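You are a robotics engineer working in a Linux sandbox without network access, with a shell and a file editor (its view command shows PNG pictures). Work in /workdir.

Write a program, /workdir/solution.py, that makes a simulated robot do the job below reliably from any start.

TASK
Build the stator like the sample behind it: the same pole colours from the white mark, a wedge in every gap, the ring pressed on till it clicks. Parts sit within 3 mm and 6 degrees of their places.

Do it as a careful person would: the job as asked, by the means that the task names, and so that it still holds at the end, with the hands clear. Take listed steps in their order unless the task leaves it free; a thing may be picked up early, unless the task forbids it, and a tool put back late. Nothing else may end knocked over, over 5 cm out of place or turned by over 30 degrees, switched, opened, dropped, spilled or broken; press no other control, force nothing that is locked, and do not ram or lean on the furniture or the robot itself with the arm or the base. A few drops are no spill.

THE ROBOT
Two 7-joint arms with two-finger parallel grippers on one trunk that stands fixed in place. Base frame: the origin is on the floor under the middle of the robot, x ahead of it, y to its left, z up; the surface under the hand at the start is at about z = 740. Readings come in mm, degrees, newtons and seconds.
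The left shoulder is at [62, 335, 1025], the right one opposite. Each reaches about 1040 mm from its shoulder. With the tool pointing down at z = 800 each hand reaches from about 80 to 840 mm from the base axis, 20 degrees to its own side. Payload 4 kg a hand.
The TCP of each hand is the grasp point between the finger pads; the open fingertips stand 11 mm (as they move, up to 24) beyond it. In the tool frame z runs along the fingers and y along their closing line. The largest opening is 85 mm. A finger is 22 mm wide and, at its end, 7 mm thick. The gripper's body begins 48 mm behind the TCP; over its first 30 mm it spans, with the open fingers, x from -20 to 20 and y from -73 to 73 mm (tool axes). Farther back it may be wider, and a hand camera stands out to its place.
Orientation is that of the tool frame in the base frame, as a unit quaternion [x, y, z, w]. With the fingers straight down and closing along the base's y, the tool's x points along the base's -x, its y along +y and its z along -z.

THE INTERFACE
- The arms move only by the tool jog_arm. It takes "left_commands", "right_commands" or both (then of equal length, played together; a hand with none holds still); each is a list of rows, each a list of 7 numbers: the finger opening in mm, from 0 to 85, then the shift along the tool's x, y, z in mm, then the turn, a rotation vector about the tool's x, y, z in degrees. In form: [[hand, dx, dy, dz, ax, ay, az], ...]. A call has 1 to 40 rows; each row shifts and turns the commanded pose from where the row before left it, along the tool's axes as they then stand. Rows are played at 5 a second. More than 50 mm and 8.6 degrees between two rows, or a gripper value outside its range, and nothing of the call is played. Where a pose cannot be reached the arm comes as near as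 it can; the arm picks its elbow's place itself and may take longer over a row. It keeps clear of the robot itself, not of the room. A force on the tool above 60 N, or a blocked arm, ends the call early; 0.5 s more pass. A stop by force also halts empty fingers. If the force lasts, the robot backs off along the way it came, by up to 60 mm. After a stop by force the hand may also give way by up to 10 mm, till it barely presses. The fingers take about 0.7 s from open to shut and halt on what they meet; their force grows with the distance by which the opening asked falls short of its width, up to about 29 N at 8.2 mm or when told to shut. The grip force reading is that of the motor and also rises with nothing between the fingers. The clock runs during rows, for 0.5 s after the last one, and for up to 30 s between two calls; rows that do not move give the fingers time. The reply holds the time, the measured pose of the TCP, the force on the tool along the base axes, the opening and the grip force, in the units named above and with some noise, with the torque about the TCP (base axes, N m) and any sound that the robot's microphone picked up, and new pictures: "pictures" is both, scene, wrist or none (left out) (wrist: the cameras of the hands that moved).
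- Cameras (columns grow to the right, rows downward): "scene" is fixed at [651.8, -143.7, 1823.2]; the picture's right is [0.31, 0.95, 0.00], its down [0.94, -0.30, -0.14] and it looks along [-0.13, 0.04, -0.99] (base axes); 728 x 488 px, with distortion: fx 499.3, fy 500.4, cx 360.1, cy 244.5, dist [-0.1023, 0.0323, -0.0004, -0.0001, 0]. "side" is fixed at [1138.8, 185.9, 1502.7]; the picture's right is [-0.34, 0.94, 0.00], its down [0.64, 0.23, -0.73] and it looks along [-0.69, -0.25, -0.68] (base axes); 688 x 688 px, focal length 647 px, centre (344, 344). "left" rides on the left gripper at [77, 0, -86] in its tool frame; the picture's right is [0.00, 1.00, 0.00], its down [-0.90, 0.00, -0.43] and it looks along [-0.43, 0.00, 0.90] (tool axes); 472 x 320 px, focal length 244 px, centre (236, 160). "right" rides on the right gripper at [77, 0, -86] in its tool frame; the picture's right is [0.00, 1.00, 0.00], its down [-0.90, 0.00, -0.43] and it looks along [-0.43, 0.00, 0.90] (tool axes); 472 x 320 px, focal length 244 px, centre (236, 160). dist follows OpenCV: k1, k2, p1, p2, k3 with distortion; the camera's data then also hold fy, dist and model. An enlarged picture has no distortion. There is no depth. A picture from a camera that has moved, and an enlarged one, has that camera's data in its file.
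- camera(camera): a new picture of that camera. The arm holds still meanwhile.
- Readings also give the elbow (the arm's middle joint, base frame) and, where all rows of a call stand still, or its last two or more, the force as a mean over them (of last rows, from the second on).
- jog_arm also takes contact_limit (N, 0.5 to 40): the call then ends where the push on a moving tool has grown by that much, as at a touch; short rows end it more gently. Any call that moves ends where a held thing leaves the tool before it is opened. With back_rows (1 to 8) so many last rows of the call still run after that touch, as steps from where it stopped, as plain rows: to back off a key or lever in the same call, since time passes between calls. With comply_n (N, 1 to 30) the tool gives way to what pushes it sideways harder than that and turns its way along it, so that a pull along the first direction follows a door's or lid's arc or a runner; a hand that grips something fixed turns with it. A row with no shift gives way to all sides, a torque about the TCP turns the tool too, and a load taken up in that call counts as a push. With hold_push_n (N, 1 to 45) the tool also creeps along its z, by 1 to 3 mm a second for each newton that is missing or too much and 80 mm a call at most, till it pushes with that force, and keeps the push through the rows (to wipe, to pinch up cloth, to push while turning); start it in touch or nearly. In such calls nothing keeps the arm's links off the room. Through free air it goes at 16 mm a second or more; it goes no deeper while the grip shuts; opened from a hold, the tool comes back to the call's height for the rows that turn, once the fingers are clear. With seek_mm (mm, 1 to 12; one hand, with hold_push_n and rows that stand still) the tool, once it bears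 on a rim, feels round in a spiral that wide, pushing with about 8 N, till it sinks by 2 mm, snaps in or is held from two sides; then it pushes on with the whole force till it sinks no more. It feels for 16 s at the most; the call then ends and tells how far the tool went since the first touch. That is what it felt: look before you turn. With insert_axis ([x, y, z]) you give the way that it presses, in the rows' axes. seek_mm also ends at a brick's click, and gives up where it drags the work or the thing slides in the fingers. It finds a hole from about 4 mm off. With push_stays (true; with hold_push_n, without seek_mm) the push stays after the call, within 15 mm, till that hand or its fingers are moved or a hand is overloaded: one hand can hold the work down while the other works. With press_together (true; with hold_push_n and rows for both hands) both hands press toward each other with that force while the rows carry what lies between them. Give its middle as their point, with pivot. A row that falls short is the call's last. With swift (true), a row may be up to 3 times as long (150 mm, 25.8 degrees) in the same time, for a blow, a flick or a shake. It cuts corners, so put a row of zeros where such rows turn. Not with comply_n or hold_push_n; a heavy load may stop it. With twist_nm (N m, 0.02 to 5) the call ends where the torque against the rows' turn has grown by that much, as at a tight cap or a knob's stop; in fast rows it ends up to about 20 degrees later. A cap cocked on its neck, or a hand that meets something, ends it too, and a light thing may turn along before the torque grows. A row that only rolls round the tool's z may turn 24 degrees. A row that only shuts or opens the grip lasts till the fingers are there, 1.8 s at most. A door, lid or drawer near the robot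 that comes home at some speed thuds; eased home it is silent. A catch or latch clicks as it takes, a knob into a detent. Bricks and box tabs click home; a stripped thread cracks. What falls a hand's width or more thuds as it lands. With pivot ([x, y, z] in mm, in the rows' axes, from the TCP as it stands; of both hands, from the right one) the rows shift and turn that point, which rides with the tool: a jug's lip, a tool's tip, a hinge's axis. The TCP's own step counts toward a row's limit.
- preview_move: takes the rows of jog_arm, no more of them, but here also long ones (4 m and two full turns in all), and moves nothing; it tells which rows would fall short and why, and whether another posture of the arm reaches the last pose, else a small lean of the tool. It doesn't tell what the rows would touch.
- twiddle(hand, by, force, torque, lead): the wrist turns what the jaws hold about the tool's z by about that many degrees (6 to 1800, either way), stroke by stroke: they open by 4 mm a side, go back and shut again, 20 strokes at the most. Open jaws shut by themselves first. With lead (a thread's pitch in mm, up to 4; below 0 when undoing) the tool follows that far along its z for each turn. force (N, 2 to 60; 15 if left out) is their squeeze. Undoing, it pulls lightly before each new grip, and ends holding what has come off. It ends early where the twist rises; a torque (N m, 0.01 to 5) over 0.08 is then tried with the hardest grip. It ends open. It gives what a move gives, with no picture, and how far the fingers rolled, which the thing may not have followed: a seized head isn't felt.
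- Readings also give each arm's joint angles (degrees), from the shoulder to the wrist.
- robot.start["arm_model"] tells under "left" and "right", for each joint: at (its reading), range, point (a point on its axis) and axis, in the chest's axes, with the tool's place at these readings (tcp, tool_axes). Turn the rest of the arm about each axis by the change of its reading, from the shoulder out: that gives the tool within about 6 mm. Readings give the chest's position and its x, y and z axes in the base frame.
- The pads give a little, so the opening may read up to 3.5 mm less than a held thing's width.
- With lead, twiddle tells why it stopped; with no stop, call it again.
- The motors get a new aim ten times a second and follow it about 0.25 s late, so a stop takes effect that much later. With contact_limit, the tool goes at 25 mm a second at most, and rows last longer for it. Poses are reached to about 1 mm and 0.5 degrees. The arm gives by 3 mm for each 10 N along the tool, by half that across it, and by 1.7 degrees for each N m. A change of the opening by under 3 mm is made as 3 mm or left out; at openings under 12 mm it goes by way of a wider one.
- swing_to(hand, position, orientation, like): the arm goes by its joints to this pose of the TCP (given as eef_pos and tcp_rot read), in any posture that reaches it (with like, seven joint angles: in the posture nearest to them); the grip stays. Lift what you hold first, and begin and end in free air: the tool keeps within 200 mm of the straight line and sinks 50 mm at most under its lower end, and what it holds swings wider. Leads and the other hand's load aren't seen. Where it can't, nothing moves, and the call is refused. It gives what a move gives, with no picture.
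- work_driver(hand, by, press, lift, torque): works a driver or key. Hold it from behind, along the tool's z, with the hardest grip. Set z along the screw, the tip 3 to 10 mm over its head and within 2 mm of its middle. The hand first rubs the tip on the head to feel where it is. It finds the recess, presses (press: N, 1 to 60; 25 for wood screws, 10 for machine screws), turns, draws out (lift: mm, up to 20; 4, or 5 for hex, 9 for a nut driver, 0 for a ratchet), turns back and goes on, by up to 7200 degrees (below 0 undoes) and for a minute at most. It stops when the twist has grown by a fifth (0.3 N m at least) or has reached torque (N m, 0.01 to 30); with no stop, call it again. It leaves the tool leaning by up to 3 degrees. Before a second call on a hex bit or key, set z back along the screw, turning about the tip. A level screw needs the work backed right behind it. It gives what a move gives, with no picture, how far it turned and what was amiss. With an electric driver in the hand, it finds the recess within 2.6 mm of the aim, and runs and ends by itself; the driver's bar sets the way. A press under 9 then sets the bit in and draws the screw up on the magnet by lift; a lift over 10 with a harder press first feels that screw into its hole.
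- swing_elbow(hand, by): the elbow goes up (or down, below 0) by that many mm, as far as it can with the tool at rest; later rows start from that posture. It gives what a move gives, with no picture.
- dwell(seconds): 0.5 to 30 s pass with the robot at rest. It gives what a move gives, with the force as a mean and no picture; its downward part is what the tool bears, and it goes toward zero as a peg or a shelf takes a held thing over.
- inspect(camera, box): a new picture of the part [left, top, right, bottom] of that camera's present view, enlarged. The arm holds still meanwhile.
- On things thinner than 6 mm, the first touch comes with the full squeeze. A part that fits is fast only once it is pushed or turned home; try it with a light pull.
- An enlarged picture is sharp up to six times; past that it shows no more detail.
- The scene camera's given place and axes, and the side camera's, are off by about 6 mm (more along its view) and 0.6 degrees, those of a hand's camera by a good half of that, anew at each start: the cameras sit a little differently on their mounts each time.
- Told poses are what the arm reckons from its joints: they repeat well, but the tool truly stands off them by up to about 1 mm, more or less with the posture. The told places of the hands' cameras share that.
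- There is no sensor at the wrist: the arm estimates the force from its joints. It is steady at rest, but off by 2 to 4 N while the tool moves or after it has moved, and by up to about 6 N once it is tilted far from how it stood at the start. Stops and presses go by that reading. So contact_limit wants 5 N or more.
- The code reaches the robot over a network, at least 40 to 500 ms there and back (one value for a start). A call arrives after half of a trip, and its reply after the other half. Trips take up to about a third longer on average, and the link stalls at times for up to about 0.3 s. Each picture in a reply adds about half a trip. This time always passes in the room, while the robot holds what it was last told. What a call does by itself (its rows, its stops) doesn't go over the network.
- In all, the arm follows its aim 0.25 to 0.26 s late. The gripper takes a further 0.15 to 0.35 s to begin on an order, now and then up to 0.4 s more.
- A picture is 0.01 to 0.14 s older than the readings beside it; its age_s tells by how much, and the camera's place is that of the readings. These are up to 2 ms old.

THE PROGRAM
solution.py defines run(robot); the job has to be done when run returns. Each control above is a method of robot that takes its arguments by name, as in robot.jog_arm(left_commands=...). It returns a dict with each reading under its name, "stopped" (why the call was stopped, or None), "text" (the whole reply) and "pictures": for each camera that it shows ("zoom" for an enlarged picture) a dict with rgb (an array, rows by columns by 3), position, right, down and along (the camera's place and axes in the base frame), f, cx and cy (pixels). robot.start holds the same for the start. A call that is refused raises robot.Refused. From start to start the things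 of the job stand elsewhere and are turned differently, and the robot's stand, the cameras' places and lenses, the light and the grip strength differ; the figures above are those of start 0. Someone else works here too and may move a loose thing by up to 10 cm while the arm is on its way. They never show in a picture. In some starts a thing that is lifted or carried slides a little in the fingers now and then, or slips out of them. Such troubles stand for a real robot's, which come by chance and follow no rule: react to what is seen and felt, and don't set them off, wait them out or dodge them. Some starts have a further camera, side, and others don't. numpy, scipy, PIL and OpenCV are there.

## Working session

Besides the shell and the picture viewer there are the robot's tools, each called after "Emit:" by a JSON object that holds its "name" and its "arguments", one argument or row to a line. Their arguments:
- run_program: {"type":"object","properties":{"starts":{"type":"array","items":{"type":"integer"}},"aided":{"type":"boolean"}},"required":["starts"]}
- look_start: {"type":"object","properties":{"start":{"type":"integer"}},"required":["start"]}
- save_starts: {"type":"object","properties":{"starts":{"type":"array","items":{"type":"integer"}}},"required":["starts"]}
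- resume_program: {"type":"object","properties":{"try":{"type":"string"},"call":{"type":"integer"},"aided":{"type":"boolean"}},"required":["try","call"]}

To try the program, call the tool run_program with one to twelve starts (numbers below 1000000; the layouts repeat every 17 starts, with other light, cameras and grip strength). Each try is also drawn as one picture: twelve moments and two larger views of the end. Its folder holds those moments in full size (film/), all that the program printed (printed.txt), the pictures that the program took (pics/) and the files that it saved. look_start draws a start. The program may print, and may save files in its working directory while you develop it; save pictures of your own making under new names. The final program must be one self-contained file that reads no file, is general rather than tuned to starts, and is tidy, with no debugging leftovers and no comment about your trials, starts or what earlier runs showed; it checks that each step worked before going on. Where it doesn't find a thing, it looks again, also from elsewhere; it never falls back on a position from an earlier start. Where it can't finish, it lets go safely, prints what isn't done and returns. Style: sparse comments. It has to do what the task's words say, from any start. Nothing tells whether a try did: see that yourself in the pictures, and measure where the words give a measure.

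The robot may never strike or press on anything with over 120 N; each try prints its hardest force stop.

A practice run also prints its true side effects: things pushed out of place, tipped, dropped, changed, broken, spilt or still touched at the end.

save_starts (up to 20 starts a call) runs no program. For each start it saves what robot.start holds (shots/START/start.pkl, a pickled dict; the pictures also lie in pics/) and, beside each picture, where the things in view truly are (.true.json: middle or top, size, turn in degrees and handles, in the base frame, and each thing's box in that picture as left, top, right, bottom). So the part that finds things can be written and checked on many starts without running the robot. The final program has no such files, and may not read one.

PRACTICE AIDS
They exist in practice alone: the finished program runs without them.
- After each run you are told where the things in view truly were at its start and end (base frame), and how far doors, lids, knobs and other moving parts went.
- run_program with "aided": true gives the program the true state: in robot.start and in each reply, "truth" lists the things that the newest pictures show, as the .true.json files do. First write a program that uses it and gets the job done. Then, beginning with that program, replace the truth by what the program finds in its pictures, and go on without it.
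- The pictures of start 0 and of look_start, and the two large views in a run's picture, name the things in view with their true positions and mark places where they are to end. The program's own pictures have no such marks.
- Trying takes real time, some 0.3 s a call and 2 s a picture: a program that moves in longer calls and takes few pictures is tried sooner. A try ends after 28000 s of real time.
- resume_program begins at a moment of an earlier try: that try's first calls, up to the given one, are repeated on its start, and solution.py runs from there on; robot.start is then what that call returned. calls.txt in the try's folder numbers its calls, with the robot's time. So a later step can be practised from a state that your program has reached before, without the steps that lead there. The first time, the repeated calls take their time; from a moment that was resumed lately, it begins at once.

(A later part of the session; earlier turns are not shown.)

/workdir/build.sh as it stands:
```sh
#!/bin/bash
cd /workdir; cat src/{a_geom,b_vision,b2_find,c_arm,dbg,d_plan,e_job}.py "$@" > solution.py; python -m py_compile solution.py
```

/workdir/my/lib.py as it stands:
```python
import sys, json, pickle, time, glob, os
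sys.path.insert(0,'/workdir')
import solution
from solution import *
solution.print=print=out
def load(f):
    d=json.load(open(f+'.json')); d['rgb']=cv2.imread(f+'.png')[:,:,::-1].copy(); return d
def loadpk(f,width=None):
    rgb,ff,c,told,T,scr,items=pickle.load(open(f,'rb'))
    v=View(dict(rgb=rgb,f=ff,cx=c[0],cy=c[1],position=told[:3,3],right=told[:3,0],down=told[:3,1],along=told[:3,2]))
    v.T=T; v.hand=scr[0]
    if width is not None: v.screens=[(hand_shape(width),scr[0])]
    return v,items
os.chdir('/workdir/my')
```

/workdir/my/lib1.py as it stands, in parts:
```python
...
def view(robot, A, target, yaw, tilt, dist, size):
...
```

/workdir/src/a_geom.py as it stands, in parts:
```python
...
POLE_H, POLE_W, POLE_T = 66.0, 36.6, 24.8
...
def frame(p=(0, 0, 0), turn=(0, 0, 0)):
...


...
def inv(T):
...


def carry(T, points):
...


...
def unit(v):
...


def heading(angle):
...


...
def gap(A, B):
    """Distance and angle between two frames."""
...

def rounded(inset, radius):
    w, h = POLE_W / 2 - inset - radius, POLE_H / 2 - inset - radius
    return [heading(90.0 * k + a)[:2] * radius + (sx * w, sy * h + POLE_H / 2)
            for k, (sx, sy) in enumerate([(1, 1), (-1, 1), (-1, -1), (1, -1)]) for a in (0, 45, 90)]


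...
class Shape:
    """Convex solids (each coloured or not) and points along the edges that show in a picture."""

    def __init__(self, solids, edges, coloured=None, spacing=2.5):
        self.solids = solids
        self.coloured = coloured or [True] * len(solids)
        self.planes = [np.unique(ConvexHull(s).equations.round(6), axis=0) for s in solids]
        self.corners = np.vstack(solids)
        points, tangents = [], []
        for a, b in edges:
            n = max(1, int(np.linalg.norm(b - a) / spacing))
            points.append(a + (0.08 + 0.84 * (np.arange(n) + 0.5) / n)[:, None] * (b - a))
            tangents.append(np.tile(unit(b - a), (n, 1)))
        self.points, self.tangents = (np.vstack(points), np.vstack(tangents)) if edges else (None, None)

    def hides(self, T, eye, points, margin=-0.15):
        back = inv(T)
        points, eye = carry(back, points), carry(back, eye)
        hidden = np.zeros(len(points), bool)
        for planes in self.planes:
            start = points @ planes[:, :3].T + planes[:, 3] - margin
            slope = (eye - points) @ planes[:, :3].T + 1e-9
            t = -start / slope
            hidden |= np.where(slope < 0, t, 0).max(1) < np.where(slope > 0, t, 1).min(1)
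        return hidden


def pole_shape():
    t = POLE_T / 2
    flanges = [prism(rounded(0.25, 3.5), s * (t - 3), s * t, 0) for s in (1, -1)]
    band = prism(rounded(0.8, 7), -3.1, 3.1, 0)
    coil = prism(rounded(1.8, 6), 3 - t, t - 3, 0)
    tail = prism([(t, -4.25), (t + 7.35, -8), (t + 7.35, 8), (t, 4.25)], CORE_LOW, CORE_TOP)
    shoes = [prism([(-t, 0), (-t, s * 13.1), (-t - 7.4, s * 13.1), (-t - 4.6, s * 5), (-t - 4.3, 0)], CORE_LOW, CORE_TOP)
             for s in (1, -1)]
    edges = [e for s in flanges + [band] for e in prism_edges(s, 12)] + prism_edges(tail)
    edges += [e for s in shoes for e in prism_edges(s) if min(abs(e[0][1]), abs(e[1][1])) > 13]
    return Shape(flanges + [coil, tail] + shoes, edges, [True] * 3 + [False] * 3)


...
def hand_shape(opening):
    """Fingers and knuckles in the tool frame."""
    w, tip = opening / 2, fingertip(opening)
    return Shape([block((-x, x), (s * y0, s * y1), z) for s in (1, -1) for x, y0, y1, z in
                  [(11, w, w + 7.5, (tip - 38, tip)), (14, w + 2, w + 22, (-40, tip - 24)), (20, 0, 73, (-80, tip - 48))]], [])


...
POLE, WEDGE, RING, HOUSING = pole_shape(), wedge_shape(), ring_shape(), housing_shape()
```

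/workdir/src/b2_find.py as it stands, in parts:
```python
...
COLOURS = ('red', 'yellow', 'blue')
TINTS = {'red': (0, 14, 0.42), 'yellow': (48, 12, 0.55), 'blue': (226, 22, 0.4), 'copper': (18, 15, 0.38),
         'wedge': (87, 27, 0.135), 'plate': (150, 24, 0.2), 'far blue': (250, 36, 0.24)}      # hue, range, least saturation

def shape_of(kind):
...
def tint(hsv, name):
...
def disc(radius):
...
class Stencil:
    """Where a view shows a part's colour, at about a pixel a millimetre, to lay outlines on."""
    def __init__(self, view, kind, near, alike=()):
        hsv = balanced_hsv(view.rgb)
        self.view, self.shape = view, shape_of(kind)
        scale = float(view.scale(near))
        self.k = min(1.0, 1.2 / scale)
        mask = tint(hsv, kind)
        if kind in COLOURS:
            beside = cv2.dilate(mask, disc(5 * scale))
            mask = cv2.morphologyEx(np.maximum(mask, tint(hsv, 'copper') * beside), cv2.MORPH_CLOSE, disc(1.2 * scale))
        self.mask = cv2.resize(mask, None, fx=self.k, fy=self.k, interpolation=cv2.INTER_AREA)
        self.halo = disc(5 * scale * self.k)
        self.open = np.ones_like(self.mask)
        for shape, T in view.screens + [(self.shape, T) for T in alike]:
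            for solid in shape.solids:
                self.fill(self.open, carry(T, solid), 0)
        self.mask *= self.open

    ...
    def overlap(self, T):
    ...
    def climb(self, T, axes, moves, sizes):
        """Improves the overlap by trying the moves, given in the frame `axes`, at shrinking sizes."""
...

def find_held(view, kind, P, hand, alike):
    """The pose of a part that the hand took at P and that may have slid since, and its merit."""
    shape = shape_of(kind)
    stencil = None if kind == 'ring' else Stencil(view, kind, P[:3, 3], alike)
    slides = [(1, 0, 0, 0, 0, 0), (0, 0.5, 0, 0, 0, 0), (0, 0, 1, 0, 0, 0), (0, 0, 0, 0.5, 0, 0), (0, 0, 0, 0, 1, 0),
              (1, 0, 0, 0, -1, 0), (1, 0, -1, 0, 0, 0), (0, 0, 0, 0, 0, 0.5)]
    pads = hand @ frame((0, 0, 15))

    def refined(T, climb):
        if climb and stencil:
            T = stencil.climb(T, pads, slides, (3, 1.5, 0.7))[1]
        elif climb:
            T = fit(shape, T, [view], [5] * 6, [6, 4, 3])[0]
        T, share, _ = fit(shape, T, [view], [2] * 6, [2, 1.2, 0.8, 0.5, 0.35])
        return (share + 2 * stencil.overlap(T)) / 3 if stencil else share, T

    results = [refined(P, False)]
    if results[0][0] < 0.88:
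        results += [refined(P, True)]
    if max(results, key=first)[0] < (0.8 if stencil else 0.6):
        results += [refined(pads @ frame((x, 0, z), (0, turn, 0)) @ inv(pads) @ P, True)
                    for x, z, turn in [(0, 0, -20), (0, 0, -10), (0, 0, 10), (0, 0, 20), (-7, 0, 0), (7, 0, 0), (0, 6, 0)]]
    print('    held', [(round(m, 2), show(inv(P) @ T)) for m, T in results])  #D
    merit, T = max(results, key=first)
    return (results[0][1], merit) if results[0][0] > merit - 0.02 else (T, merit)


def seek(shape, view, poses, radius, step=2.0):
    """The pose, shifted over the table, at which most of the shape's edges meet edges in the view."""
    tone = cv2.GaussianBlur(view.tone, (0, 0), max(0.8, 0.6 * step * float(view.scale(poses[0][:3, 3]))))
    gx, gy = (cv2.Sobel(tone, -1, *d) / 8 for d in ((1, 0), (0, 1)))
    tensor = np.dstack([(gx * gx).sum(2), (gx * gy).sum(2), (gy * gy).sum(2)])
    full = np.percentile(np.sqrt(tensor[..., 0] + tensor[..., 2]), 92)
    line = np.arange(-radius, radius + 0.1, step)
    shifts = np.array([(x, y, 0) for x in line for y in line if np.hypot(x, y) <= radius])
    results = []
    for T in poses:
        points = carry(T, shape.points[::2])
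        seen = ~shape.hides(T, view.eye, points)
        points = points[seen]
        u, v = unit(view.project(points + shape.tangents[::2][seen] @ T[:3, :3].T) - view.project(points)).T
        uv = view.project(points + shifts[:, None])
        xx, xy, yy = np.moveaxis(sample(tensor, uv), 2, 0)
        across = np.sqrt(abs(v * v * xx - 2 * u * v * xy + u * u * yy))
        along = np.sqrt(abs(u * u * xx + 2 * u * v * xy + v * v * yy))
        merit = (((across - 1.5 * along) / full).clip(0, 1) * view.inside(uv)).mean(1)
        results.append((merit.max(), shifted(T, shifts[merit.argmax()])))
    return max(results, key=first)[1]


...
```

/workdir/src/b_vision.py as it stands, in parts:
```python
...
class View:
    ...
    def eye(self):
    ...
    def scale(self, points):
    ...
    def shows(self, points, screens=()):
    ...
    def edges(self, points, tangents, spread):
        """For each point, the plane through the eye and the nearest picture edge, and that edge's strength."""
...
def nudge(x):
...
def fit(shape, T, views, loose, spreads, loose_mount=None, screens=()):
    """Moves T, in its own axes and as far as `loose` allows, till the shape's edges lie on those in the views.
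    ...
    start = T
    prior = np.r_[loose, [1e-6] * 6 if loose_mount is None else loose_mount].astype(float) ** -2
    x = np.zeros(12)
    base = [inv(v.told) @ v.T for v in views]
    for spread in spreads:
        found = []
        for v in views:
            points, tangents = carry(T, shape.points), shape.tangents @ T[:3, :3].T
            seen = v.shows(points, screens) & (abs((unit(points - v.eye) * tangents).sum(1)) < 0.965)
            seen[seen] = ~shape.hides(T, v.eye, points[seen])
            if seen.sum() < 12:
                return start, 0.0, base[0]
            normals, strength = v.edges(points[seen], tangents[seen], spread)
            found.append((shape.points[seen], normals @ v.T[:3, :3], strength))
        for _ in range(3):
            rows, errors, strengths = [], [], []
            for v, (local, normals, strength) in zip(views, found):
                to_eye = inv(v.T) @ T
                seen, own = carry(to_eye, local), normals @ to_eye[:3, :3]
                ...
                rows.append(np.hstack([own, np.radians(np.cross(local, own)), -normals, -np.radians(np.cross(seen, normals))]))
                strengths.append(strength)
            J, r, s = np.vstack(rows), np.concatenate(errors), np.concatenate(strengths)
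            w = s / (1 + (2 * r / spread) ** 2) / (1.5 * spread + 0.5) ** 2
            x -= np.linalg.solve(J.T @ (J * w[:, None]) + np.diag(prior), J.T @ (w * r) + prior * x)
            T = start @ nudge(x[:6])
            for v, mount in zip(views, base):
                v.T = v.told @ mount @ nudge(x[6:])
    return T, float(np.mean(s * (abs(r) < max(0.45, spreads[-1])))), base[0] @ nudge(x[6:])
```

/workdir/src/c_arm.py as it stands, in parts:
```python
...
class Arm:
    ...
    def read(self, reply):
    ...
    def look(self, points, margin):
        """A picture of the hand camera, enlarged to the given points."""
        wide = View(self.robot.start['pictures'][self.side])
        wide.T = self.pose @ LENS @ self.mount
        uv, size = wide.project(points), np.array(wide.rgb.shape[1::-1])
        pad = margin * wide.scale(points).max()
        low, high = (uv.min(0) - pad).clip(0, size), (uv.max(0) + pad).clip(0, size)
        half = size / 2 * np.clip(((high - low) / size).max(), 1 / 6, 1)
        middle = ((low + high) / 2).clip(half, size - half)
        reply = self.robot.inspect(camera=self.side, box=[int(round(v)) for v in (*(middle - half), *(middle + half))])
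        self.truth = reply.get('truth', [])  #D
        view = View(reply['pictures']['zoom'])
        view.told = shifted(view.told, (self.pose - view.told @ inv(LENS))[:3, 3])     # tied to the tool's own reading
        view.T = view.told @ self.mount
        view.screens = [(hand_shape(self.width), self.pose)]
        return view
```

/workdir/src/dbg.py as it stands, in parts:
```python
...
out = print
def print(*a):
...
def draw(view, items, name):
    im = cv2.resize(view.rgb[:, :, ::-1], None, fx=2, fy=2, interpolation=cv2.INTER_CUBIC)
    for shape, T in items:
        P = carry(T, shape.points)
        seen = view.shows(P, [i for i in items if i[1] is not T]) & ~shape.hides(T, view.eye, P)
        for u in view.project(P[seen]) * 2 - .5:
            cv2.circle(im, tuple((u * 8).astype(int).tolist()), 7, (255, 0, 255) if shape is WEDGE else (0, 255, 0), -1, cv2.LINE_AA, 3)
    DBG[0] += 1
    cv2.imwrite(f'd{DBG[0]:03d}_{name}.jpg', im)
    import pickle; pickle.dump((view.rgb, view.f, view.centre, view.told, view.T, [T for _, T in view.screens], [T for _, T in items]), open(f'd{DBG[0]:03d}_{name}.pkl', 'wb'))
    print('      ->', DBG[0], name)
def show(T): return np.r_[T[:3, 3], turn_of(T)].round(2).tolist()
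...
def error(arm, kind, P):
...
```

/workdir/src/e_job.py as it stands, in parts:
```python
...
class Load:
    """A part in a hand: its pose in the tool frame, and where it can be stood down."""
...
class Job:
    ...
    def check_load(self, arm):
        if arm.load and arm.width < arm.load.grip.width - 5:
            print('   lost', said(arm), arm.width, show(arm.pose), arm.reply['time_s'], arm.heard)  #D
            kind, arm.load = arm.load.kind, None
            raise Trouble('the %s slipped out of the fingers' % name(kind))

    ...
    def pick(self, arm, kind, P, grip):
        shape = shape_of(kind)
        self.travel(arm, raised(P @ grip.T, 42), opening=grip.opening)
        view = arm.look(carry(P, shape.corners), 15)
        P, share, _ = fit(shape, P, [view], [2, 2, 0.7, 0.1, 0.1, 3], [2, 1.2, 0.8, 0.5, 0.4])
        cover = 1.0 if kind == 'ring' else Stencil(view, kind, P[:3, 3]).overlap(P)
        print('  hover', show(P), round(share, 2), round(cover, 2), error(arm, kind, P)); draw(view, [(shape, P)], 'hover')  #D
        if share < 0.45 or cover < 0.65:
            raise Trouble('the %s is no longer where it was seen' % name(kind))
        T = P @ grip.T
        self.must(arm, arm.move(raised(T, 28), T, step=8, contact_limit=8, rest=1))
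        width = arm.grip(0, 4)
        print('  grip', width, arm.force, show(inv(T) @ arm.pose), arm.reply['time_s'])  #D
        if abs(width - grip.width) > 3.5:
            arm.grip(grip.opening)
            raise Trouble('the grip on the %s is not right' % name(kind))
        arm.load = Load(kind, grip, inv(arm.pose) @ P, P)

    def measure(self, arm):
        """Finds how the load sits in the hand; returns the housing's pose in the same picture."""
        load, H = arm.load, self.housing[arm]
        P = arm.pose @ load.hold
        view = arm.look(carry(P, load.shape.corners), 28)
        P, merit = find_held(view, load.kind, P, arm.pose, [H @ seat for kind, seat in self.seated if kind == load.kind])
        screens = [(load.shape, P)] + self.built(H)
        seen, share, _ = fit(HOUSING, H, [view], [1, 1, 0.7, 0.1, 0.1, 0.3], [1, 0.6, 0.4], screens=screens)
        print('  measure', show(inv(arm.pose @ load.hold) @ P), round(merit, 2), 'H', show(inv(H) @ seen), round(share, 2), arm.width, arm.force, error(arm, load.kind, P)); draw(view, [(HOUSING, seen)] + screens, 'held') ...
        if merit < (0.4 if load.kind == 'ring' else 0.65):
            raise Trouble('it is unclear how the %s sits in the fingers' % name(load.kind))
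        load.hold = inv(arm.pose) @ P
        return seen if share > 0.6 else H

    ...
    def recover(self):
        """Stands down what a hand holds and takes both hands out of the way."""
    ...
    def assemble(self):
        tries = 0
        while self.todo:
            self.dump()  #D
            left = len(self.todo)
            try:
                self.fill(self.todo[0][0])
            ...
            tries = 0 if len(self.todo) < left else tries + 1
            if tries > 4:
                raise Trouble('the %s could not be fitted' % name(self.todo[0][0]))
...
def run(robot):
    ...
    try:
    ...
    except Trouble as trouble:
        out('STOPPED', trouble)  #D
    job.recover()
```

View /workdir/my/m.png

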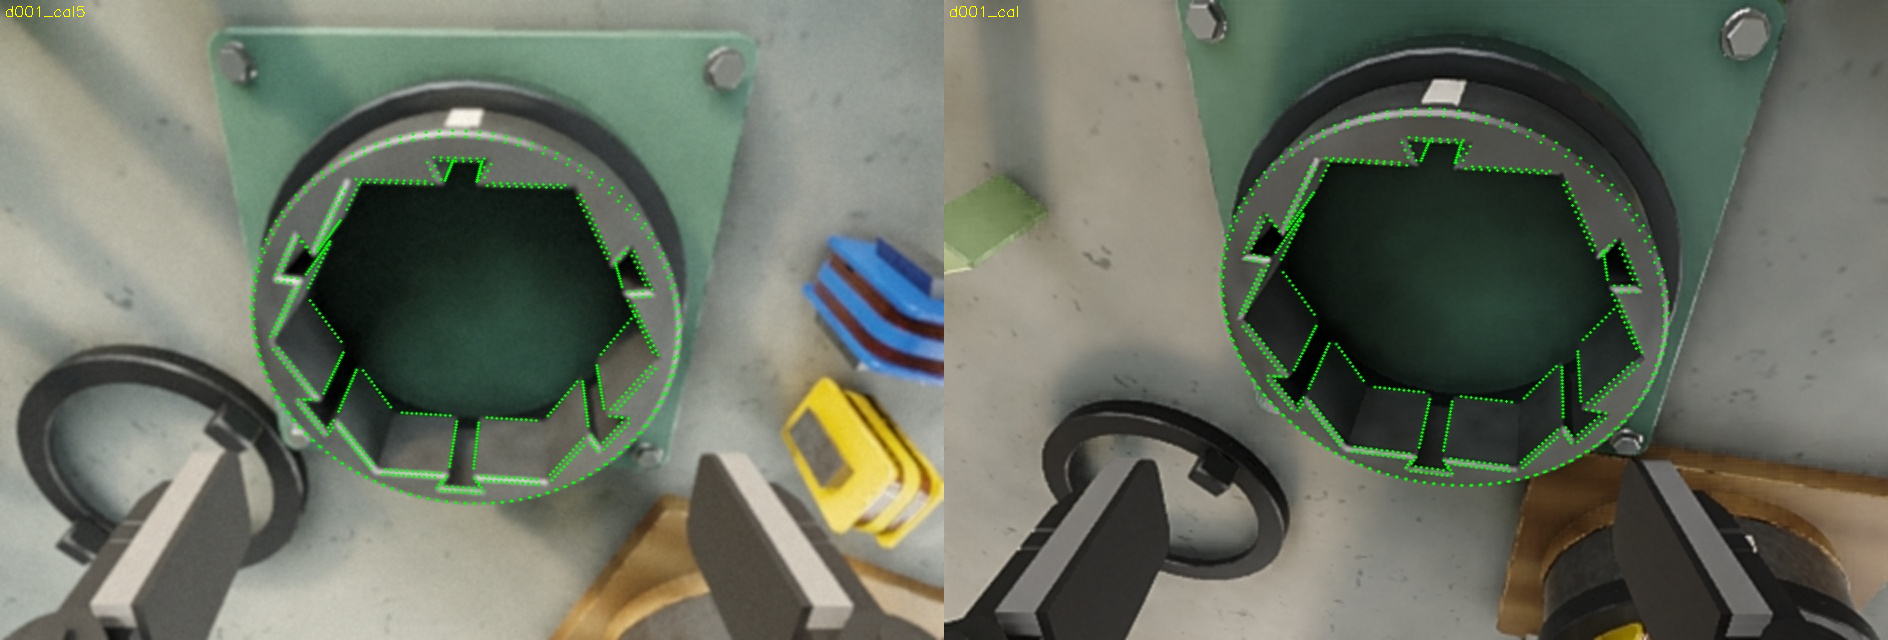

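```bash
cd /workdir && cat > my/ed.py <<'EOF'
def sub(path, old, new, n=1):
    path='/workdir/src/'+path
    s=open(path).read(); assert s.count(old)==n, (path, old, s.count(old)); open(path,'w').write(s.replace(old,new))
EOF
cd my && python - <<'EOF'
from ed import sub
sub('a_geom.py', '''def rounded(inset, radius):
    w, h = POLE_W / 2 - inset - radius, POLE_H / 2 - inset - radius
    return [heading(90.0 * k + a)[:2] * radius + (sx * w, sy * h + POLE_H / 2)
            for k, (sx, sy) in enumerate([(1, 1), (-1, 1), (-1, -1), (1, -1)]) for a in (0, 45, 90)]
''','''def rounded(inset, radius, angles=(0, 45, 90)):
    w, h = POLE_W / 2 - inset - radius, POLE_H / 2 - inset - radius
    return np.array([heading(90.0 * k + a)[:2] * radius + (sx * w, sy * h + POLE_H / 2)
                     for k, (sx, sy) in enumerate([(1, 1), (-1, 1), (-1, -1), (1, -1)]) for a in angles])
''')
sub('a_geom.py', '''    """Convex solids (each coloured or not) and points along the edges that show in a picture."""

    def __init__(self, solids, edges, coloured=None, spacing=2.5):
''','''    """Convex solids (each coloured or not) and points along the edges that show in a picture.

    Contours are (point, tangent, normal) on round faces, which show only where the view grazes them."""

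    def __init__(self, solids, edges=(), contours=(), coloured=None, spacing=2.5):
''')
sub('a_geom.py', '''        points, tangents = [], []
        for a, b in edges:
            n = max(1, int(np.linalg.norm(b - a) / spacing))
            points.append(a + (0.08 + 0.84 * (np.arange(n) + 0.5) / n)[:, None] * (b - a))
            tangents.append(np.tile(unit(b - a), (n, 1)))
        self.points, self.tangents = (np.vstack(points), np.vstack(tangents)) if edges else (None, None)
''','''        marks = list(contours)
        for a, b in edges:
            n = max(1, int(np.linalg.norm(b - a) / spacing))
            marks += [(a + (0.08 + 0.84 * (i + 0.5) / n) * (b - a), unit(b - a), np.zeros(3)) for i in range(n)]
        self.points, self.tangents, self.normals = np.reshape(marks, (-1, 3, 3)).transpose(1, 0, 2)

    def facing(self, T, eye):
        """Which of its edge points show from the eye."""
        rays = unit(self.points - carry(inv(T), eye))
        seen = (abs((rays * self.tangents).sum(1)) < 0.965) & (abs((rays * self.normals).sum(1)) < 0.13)
        seen[seen] = ~self.hides(T, eye, carry(T, self.points[seen]))
        return seen
''')
sub('a_geom.py', '''    return Shape(flanges + [coil, tail] + shoes, edges, [True] * 3 + [False] * 3)
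''','''    angles = np.arange(7.5, 90, 15)
    contours = [((x, *p), (1, 0, 0), (0, *n))
                for inset, radius, across in [(0.25, 3.5, (1 - t, 2 - t, t - 2, t - 1)), (0.8, 7, (-1.5, 0, 1.5))] for x in across
                for p, n in zip(rounded(inset, radius, angles), rounded(-1, 1, angles) - rounded(0, 0, angles))]
    return Shape(flanges + [coil, tail] + shoes, edges, contours, [True] * 3 + [False] * 3)
''')
sub('a_geom.py', '''[(11, w, w + 7.5, (tip - 38, tip)), (14, w + 2, w + 22, (-40, tip - 24)), (20, 0, 73, (-80, tip - 48))]], [])''',
 '''[(11, w, w + 7.5, (tip - 38, tip)), (14, w + 2, w + 22, (-40, tip - 24)), (20, w, 73, (-48, tip - 48.5 + w / 4)),
                   (20, 0, 73, (-80, -46))]])''')
sub('a_geom.py','tip - 48.5 + w / 4','tip - 48')
sub('b_vision.py', '''            seen = v.shows(points, screens) & (abs((unit(points - v.eye) * tangents).sum(1)) < 0.965)
            seen[seen] = ~shape.hides(T, v.eye, points[seen])
''','''            seen = shape.facing(T, v.eye)
            seen[seen] = v.shows(points[seen], screens)
''')
sub('b_vision.py', '''    return T, float(np.mean(s * (abs(r) < max(0.45, spreads[-1])))), base[0] @ nudge(x[6:])''',
'''    tolerance = max(0.45, spreads[-1], 0.9 / views[0].scale(T[:3, 3]))
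    return T, float(np.mean(s * (abs(r) < tolerance))), base[0] @ nudge(x[6:])''')
sub('b2_find.py', """'plate': (150, 24, 0.2),""", """'lit wedge': (60, 10, 0.19), 'plate': (150, 24, 0.2),""")
sub('b2_find.py', '''disc(1.2 * scale))
        self.mask''', '''disc(1.2 * scale))
        else:
            mask = np.maximum(mask, tint(hsv, 'lit wedge') * (hsv[..., 1] < 0.45) * (hsv[..., 2] > 0.6))
        self.mask''')
sub('dbg.py','''        seen = view.shows(P, [i for i in items if i[1] is not T]) & ~shape.hides(T, view.eye, P)''','''        seen = view.shows(P, [i for i in items if i[1] is not T]) & shape.facing(T, view.eye)''')
sub('dbg.py','''[T for _, T in items]), open''','''[T for _, T in items], getattr(view, 'truth', None)), open''')
sub('c_arm.py','''        view.T = view.told @ self.mount
''','''        view.T = view.told @ self.mount
        view.truth = dict(truth=self.truth, width=self.width, load=self.load and (self.load.kind, self.load.hold))  #D
''')
EOF
cd .. && ./build.sh && sed -i 's/rgb,ff,c,told,T,scr,items=pickle.load(open(f,.rb.))/rgb,ff,c,told,T,scr,items,*tr=pickle.load(open(f,"rb"))/; s/v.T=T; v.hand=scr\[0\]/v.T=T; v.hand=scr[0]; v.truth=tr[0] if tr else None/' my/lib.py && cat > my/t6.py <<'EOF'
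from lib import *
# residuals of the contour points on hover pictures; held fits
for f in sorted(glob.glob('../runs/017_start*/d*hover.pkl')):
    v,items=loadpk(f,42.8); T=items[0]
    if max(Stencil(v,k,T[:3,3]).overlap(T) for k in COLOURS)<0.7: continue
    seen=POLE.facing(T,v.eye)&v.shows(carry(T,POLE.points))&(abs(POLE.normals).sum(1)>0)
    P=carry(T,POLE.points)[seen]
    n,s=v.edges(P,(POLE.tangents@T[:3,:3].T)[seen],0.6)
    r=(n*(P-v.eye)).sum(1)*np.sign((n*(POLE.normals[seen]@T[:3,:3].T)).sum(1))
    band=abs(POLE.points[seen,0])<4; top=POLE.points[seen,2]>33
    print(f[8:-4],[np.median(r[m]).round(2) if m.any() else None for m in (band&top,band&~top,~band&top,~band&~top)])
EOF
cd my; export OMP_NUM_THREADS=1; python t6.py | sed 's/np.float64//g'
```

```text
017_start14/d006_hover [(0.6), (0.55), (-0.46), (0.24)]
017_start14/d011_hover [(-0.15), None, (-0.21), None]
017_start14/d015_hover [(0.43), (0.28), (-0.23), (-0.18)]
017_start14/d019_hover [(-0.15), (0.05), (0.03), (0.03)]
017_start14/d023_hover [(0.7), (-0.24), (-0.09), (-0.49)]
017_start14/d027_hover [(0.8), (0.35), (-0.27), (-0.11)]
017_start3/d006_hover [(0.76), (-0.29), (-0.35), (0.04)]
017_start3/d010_hover [(-0.2), None, (-0.23), None]
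017_start3/d014_hover [(0.33), (-0.04), (0.25), (-0.26)]
017_start3/d020_hover [(0.13), (-0.67), (-0.27), (-0.35)]
017_start3/d024_hover [(0.58), (-0.3), (-0.16), (0.23)]
017_start3/d028_hover [(0.25), (0.11), (-0.63), (-0.07)]
017_start4/d006_hover [(0.46), (0.71), (-0.6), (0.02)]
017_start4/d010_hover [(-0.15), None, (-0.26), None]
017_start4/d014_hover [(0.46), (0.26), (-0.28), (-0.16)]
017_start4/d019_hover [(0.28), (0.14), (-0.42), (-0.53)]
017_start4/d021_hover [(0.39), (0.29), (-0.44), (-0.14)]
017_start4/d025_hover [(0.59), (0.04), (-0.06), (-0.22)]
017_start4/d029_hover [(0.21), (0.26), (-0.38), (-0.04)]
```

```bash
cd /workdir/my && python - <<'EOF'
from ed import sub
sub('a_geom.py','rounded(0.25, 3.5)','rounded(0.25, 2.9)')
sub('a_geom.py','rounded(0.8, 7)','rounded(0.8, 8)')
sub('a_geom.py','[(0.25, 3.5, (1 - t','[(0.25, 2.9, (1 - t')
sub('a_geom.py','(0.8, 7, (-1.5','(0.8, 8, (-1.5')
s=open('/workdir/src/b2_find.py').read()
a=s.index('def find_held'); b=s.index('def seek(')
s=s[:a]+'''def find_held(view, kind, P, hand, alike=()):
    """The pose of a part that the hand took at P and that may have slid since, and its merit."""
    shape, pads = shape_of(kind), hand @ frame((0, 0, 15))
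    stencil = None if kind == 'ring' else Stencil(view, kind, P[:3, 3], alike)
    moves = [(1, 0, 0, 0, 0, 0), (0, 0, 1, 0, 0, 0), (0, 0, 0, 0, 1, 0), (1, 0, 0, 0, -1, 0), (1, 0, -1, 0, 0, 0), (0, 0.4, 0, 0, 0, 0)]
    edges = shape.facing(P, view.eye).sum()

    def refined(T, wide):
        if wide:
            T = stencil.climb(T, pads, moves, (2, 1))[1] if stencil else T
            T = fit(shape, T, [view], [4] * 6, [2, 1.2] if stencil else [6, 4, 3])[0]
        T, share, _ = fit(shape, T, [view], [2] * 6, [2, 1.2, 0.8, 0.5, 0.35])
        share *= min(1, shape.facing(T, view.eye).sum() / edges + 0.1)
        return ((share + stencil.overlap(T)) / 2 if stencil else share) - 0.004 * sum(gap(P, T)), T

    results = [refined(P, False)]
    for slides in ([(0, 0, 0)], [(0, 0, -10), (0, 0, 10), (-5, 0, 0), (5, 0, 0), (0, 6, 0), (0, 0, -20), (0, 0, 20)]):
        if max(results, key=first)[0] < (0.87 if stencil else 0.7):
            results += [refined(pads @ frame((x, 0, z), (0, turn, 0)) @ inv(pads) @ P, True) for x, z, turn in slides]
    print('    held', [(round(float(m), 2), *np.round(gap(P, T), 1).tolist()) for m, T in results])  #D
    merit, T = max(results, key=first)
    return T, merit


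'''+s[b:]
open('/workdir/src/b2_find.py','w').write(s)
EOF
cd .. && ./build.sh && cat > my/t7.py <<'EOF'
from lib import *
solution.print=lambda *a:None
rng=np.random.default_rng(0)
files=sorted(glob.glob('../runs/017_start[34]/d*held.pkl'))+sorted(glob.glob('../runs/017_start14/d0[0-2]*held.pkl'))+['../runs/017_start14/d033_held.pkl']
for f in files:
    v,items=loadpk(f,25); P=items[1]
    n=len(items)-2
    cov={k:Stencil(v,k,P[:3,3]).overlap(P) for k in COLOURS+('wedge',)}
    kind=max(cov,key=cov.get)
    if n==12: kind='ring'
    v.screens=[(hand_shape({'wedge':22.8,'ring':22}.get(kind,25)),v.hand)]
    P,m=find_held(v,kind,P,v.hand)
    P1,m=find_held(v,kind,P,v.hand)
    pads=v.hand@frame((0,0,15)); res=[]; t=time.time()
    for i in range(6):
        s=rng.uniform(-1,1,3)*(4,6,8)
        Q,mm=find_held(v,kind,pads@frame((s[0],rng.normal()*.5,s[1]),(0,s[2],0))@inv(pads)@P1,v.hand)
        res.append('%.1f/%.1f(%.2f)'%(np.linalg.norm((Q-P1)[:2,3]),gap(Q,P1)[1],mm))
    print(f[12:-9],kind,round(m,2),np.round(show(inv(items[1])@P1),1),' '.join(res),round((time.time()-t)/6,1))
EOF
cd my; export OMP_NUM_THREADS=1; python t7.py
```

```text
start3/d007 blue 0.88 [-0.   0.5  0.6  0.7  0.   0. ] 1.8/3.2(0.81) 2.4/2.5(0.83) 1.5/2.5(0.81) 1.0/1.2(0.81) 0.4/0.7(0.87) 1.7/3.0(0.82) 3.0
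start3/d011 blue 0.87 [0.  0.1 0.3 0.1 0.  0.4] 3.6/2.6(0.81) 4.2/3.5(0.82) 0.5/0.5(0.85) 5.7/5.9(0.81) 1.8/1.3(0.84) 2.8/3.5(0.84) 1.9
start3/d015 red 0.9 [ 0.1  0.1 -0.2  0.2 -0.1  0.6] 2.4/4.2(0.83) 1.2/1.6(0.88) 0.6/0.9(0.85) 1.2/1.6(0.84) 0.5/1.1(0.85) 1.3/1.7(0.91) 1.7
start3/d021 red 0.91 [ 0.1 -0.6 -0.  -0.6 -0.1  0.1] 0.3/1.7(0.87) 0.5/1.4(0.84) 0.5/1.0(0.90) 0.4/0.9(0.89) 0.3/0.3(0.85) 0.3/1.2(0.85) 1.7
start3/d025 yellow 0.87 [ 0.6 -0.7 -0.4 -1.1 -1.1 -0.8] 1.6/3.7(0.82) 0.3/0.5(0.82) 0.8/1.8(0.86) 0.8/2.5(0.86) 2.7/4.4(0.81) 0.5/1.1(0.80) 3.0
start4/d007 blue 0.86 [-0.  -0.4  0.6 -0.7  0.   0. ] 5.6/7.9(0.76) 3.9/6.2(0.79) 0.2/0.9(0.79) 1.2/2.3(0.84) 2.6/3.9(0.73) 4.7/6.3(0.78) 3.3
start4/d011 red 0.95 [-0.  -0.  -0.3 -0.   0.  -0.2] 4.4/4.1(0.91) 1.9/1.9(0.90) 5.7/4.1(0.87) 4.0/4.5(0.90) 0.8/0.8(0.95) 3.8/3.7(0.89) 0.5
start4/d015 yellow 0.91 [ 0.2 -0.1 -0.1 -0.  -0.4 -0.2] 0.3/2.1(0.89) 0.5/1.1(0.84) 0.4/1.3(0.84) 0.3/1.7(0.87) 0.1/1.6(0.90) 4.1/5.2(0.85) 1.8
start4/d022 yellow 0.91 [-0.2 -0.   0.6  0.6  0.2  0.6] 0.1/0.2(0.83) 0.3/0.8(0.87) 1.6/2.4(0.87) 0.3/0.7(0.85) 0.4/1.5(0.87) 0.3/1.2(0.84) 2.5
start4/d026 red 0.92 [-0.3  0.3  0.7 -0.2  0.4 -0.9] 0.0/0.1(0.85) 0.2/0.7(0.87) 0.9/1.0(0.87) 0.1/0.4(0.88) 0.1/0.2(0.87) 1.2/0.6(0.87) 1.4
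start4/d030 blue 0.92 [ 0.   0.2  0.1  0.2 -0.  -0.1] 0.1/0.2(0.88) 0.4/0.5(0.86) 0.4/0.8(0.89) 0.4/0.7(0.90) 0.1/0.3(0.88) 0.1/0.2(0.88) 1.9
start4/d034 wedge 0.93 [-0.1  0.   0.1 -0.   0.1 -0.1] 0.1/0.1(0.93) 0.3/0.4(0.89) 0.2/0.3(0.90) 0.3/0.4(0.87) 0.8/1.3(0.88) 0.1/0.1(0.91) 0.6
start4/d038 wedge 0.83 [ 1.9  1.   2.1  0.5 -0.7 -2. ] 0.1/0.3(0.80) 0.0/0.1(0.82) 1.3/4.0(0.81) 0.0/0.2(0.79) 0.2/0.2(0.81) 0.0/0.0(0.80) 2.0
start4/d039 wedge 0.85 [ 0.5  0.4  0.5  0.2 -0.3 -1. ] 0.1/0.3(0.83) 0.2/0.4(0.81) 0.1/0.3(0.80) 0.3/0.5(0.81) 0.3/2.7(0.80) 0.4/2.6(0.80) 2.0
start4/d043 wedge 0.84 [ 0.   0.   0.  -0.  -0.  -0.2] 0.7/2.1(0.81) 1.7/1.9(0.79) 1.5/4.6(0.81) 2.2/1.1(0.75) 0.6/2.1(0.79) 0.7/2.0(0.80) 1.9
start4/d047 wedge 0.8 [-0.3 -0.1 -1.5  0.2 -0.4  0.7] 0.0/0.2(0.79) 0.0/0.0(0.77) 0.3/0.3(0.77) 0.5/2.7(0.78) 0.2/0.5(0.78) 0.0/0.0(0.76) 1.6
start4/d051 wedge 0.8 [-0.1 -0.  -0.2  0.  -0.1  0.2] 0.3/0.3(0.78) 0.1/0.3(0.75) 0.3/0.4(0.75) 0.1/0.0(0.77) 0.3/0.4(0.74) 0.4/0.4(0.76) 1.8
start4/d055 wedge 0.92 [-0.1 -0.1  0.1 -0.1  0.   0.1] 0.4/0.4(0.88) 0.5/0.6(0.85) 0.3/0.3(0.89) 0.2/0.3(0.88) 0.4/0.5(0.90) 2.1/1.7(0.88) 0.7
start4/d059 ring 0.83 [ 0.2 -0.2  0.2 -0.3 -0.5 -0. ] 0.3/4.1(0.71) 0.9/1.8(0.73) 0.5/5.0(0.75) 0.2/2.0(0.70) 0.6/2.2(0.73) 1.0/1.1(0.72) 0.6
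start14/d007 blue 0.9 [-0.1 -0.1  0.  -0.5  0.1 -0.3] 1.8/3.5(0.88) 0.5/1.1(0.87) 1.8/3.5(0.89) 1.8/3.2(0.88) 1.8/3.5(0.85) 0.8/1.7(0.88) 1.4
start14/d012 red 0.94 [ 0.  -0.1  0.3 -0.1  0.  -0.2] 1.5/1.5(0.93) 1.4/1.1(0.94) 1.9/2.3(0.91) 0.7/0.5(0.95) 4.1/4.2(0.92) 6.9/7.3(0.92) 0.2
start14/d016 yellow 0.89 [-0.1 -0.3  0.2 -0.4  0.  -0.2] 0.0/0.1(0.83) 0.0/0.1(0.86) 1.7/2.7(0.89) 0.4/0.3(0.88) 0.0/0.1(0.84) 0.9/1.7(0.87) 1.3
start14/d020 yellow 0.94 [ 0.2 -0.   0.3 -0.2 -0.2  0.1] 10.5/8.2(0.70) 4.5/5.9(0.88) 5.7/5.5(0.89) 1.5/0.3(0.90) 2.8/4.0(0.88) 0.6/0.9(0.92) 0.5
start14/d024 red 0.93 [-0.   0.   0.6  0.1  0.  -0.1] 0.2/0.3(0.90) 0.0/0.1(0.87) 0.1/0.4(0.87) 0.0/0.1(0.88) 0.1/1.2(0.87) 0.0/0.1(0.89) 1.3
start14/d028 blue 0.92 [ 0.   0.4 -0.   0.6 -0.  -0.1] 0.1/0.5(0.90) 1.2/2.0(0.88) 0.9/1.4(0.89) 0.3/0.4(0.87) 0.1/0.1(0.88) 0.5/0.8(0.85) 1.2
start14/d033 wedge 0.9 [ 1.   0.2 -0.7  0.4 -0.3  0.9] 0.7/3.2(0.87) 0.1/0.1(0.88) 0.3/0.3(0.88) 0.3/2.6(0.87) 0.5/0.6(0.82) 0.4/0.5(0.82) 1.2
```

```bash
cd /workdir/my && python - <<'EOF'
from ed import sub
sub('b2_find.py','(0.87 if stencil else 0.7)','(0.8 if stencil else 0.6)')
sub('e_job.py','''        P, merit = find_held(view, load.kind, P, arm.pose, [H''','''        print('  predicted', error(arm, load.kind, P), arm.reply['time_s'])  #D
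        P, merit = find_held(view, load.kind, P, arm.pose, [H''')
sub('e_job.py','if tries > 4:','if tries > 2:')
sub('e_job.py','''        out('STOPPED', trouble)  #D
    job.recover()''','''        out('STOPPED', trouble)  #D
    try:
        job.recover()
    except Trouble as trouble:
        out('STOPPED', trouble)  #D''')
sub('e_job.py',"""        arm.load = Load(kind, grip, inv(arm.pose) @ P, P)
""","""        arm.load = Load(kind, grip, inv(arm.pose) @ P, P)
        self.picked = arm.pose  #D
""")
sub('e_job.py',"arm.width, show(arm.pose), arm.reply['time_s'], arm.heard)","arm.width, (arm.pose - self.picked)[:3, 3], arm.reply['time_s'], arm.heard)")
EOF
cd .. && ./build.sh
```

```text
(no output)
```

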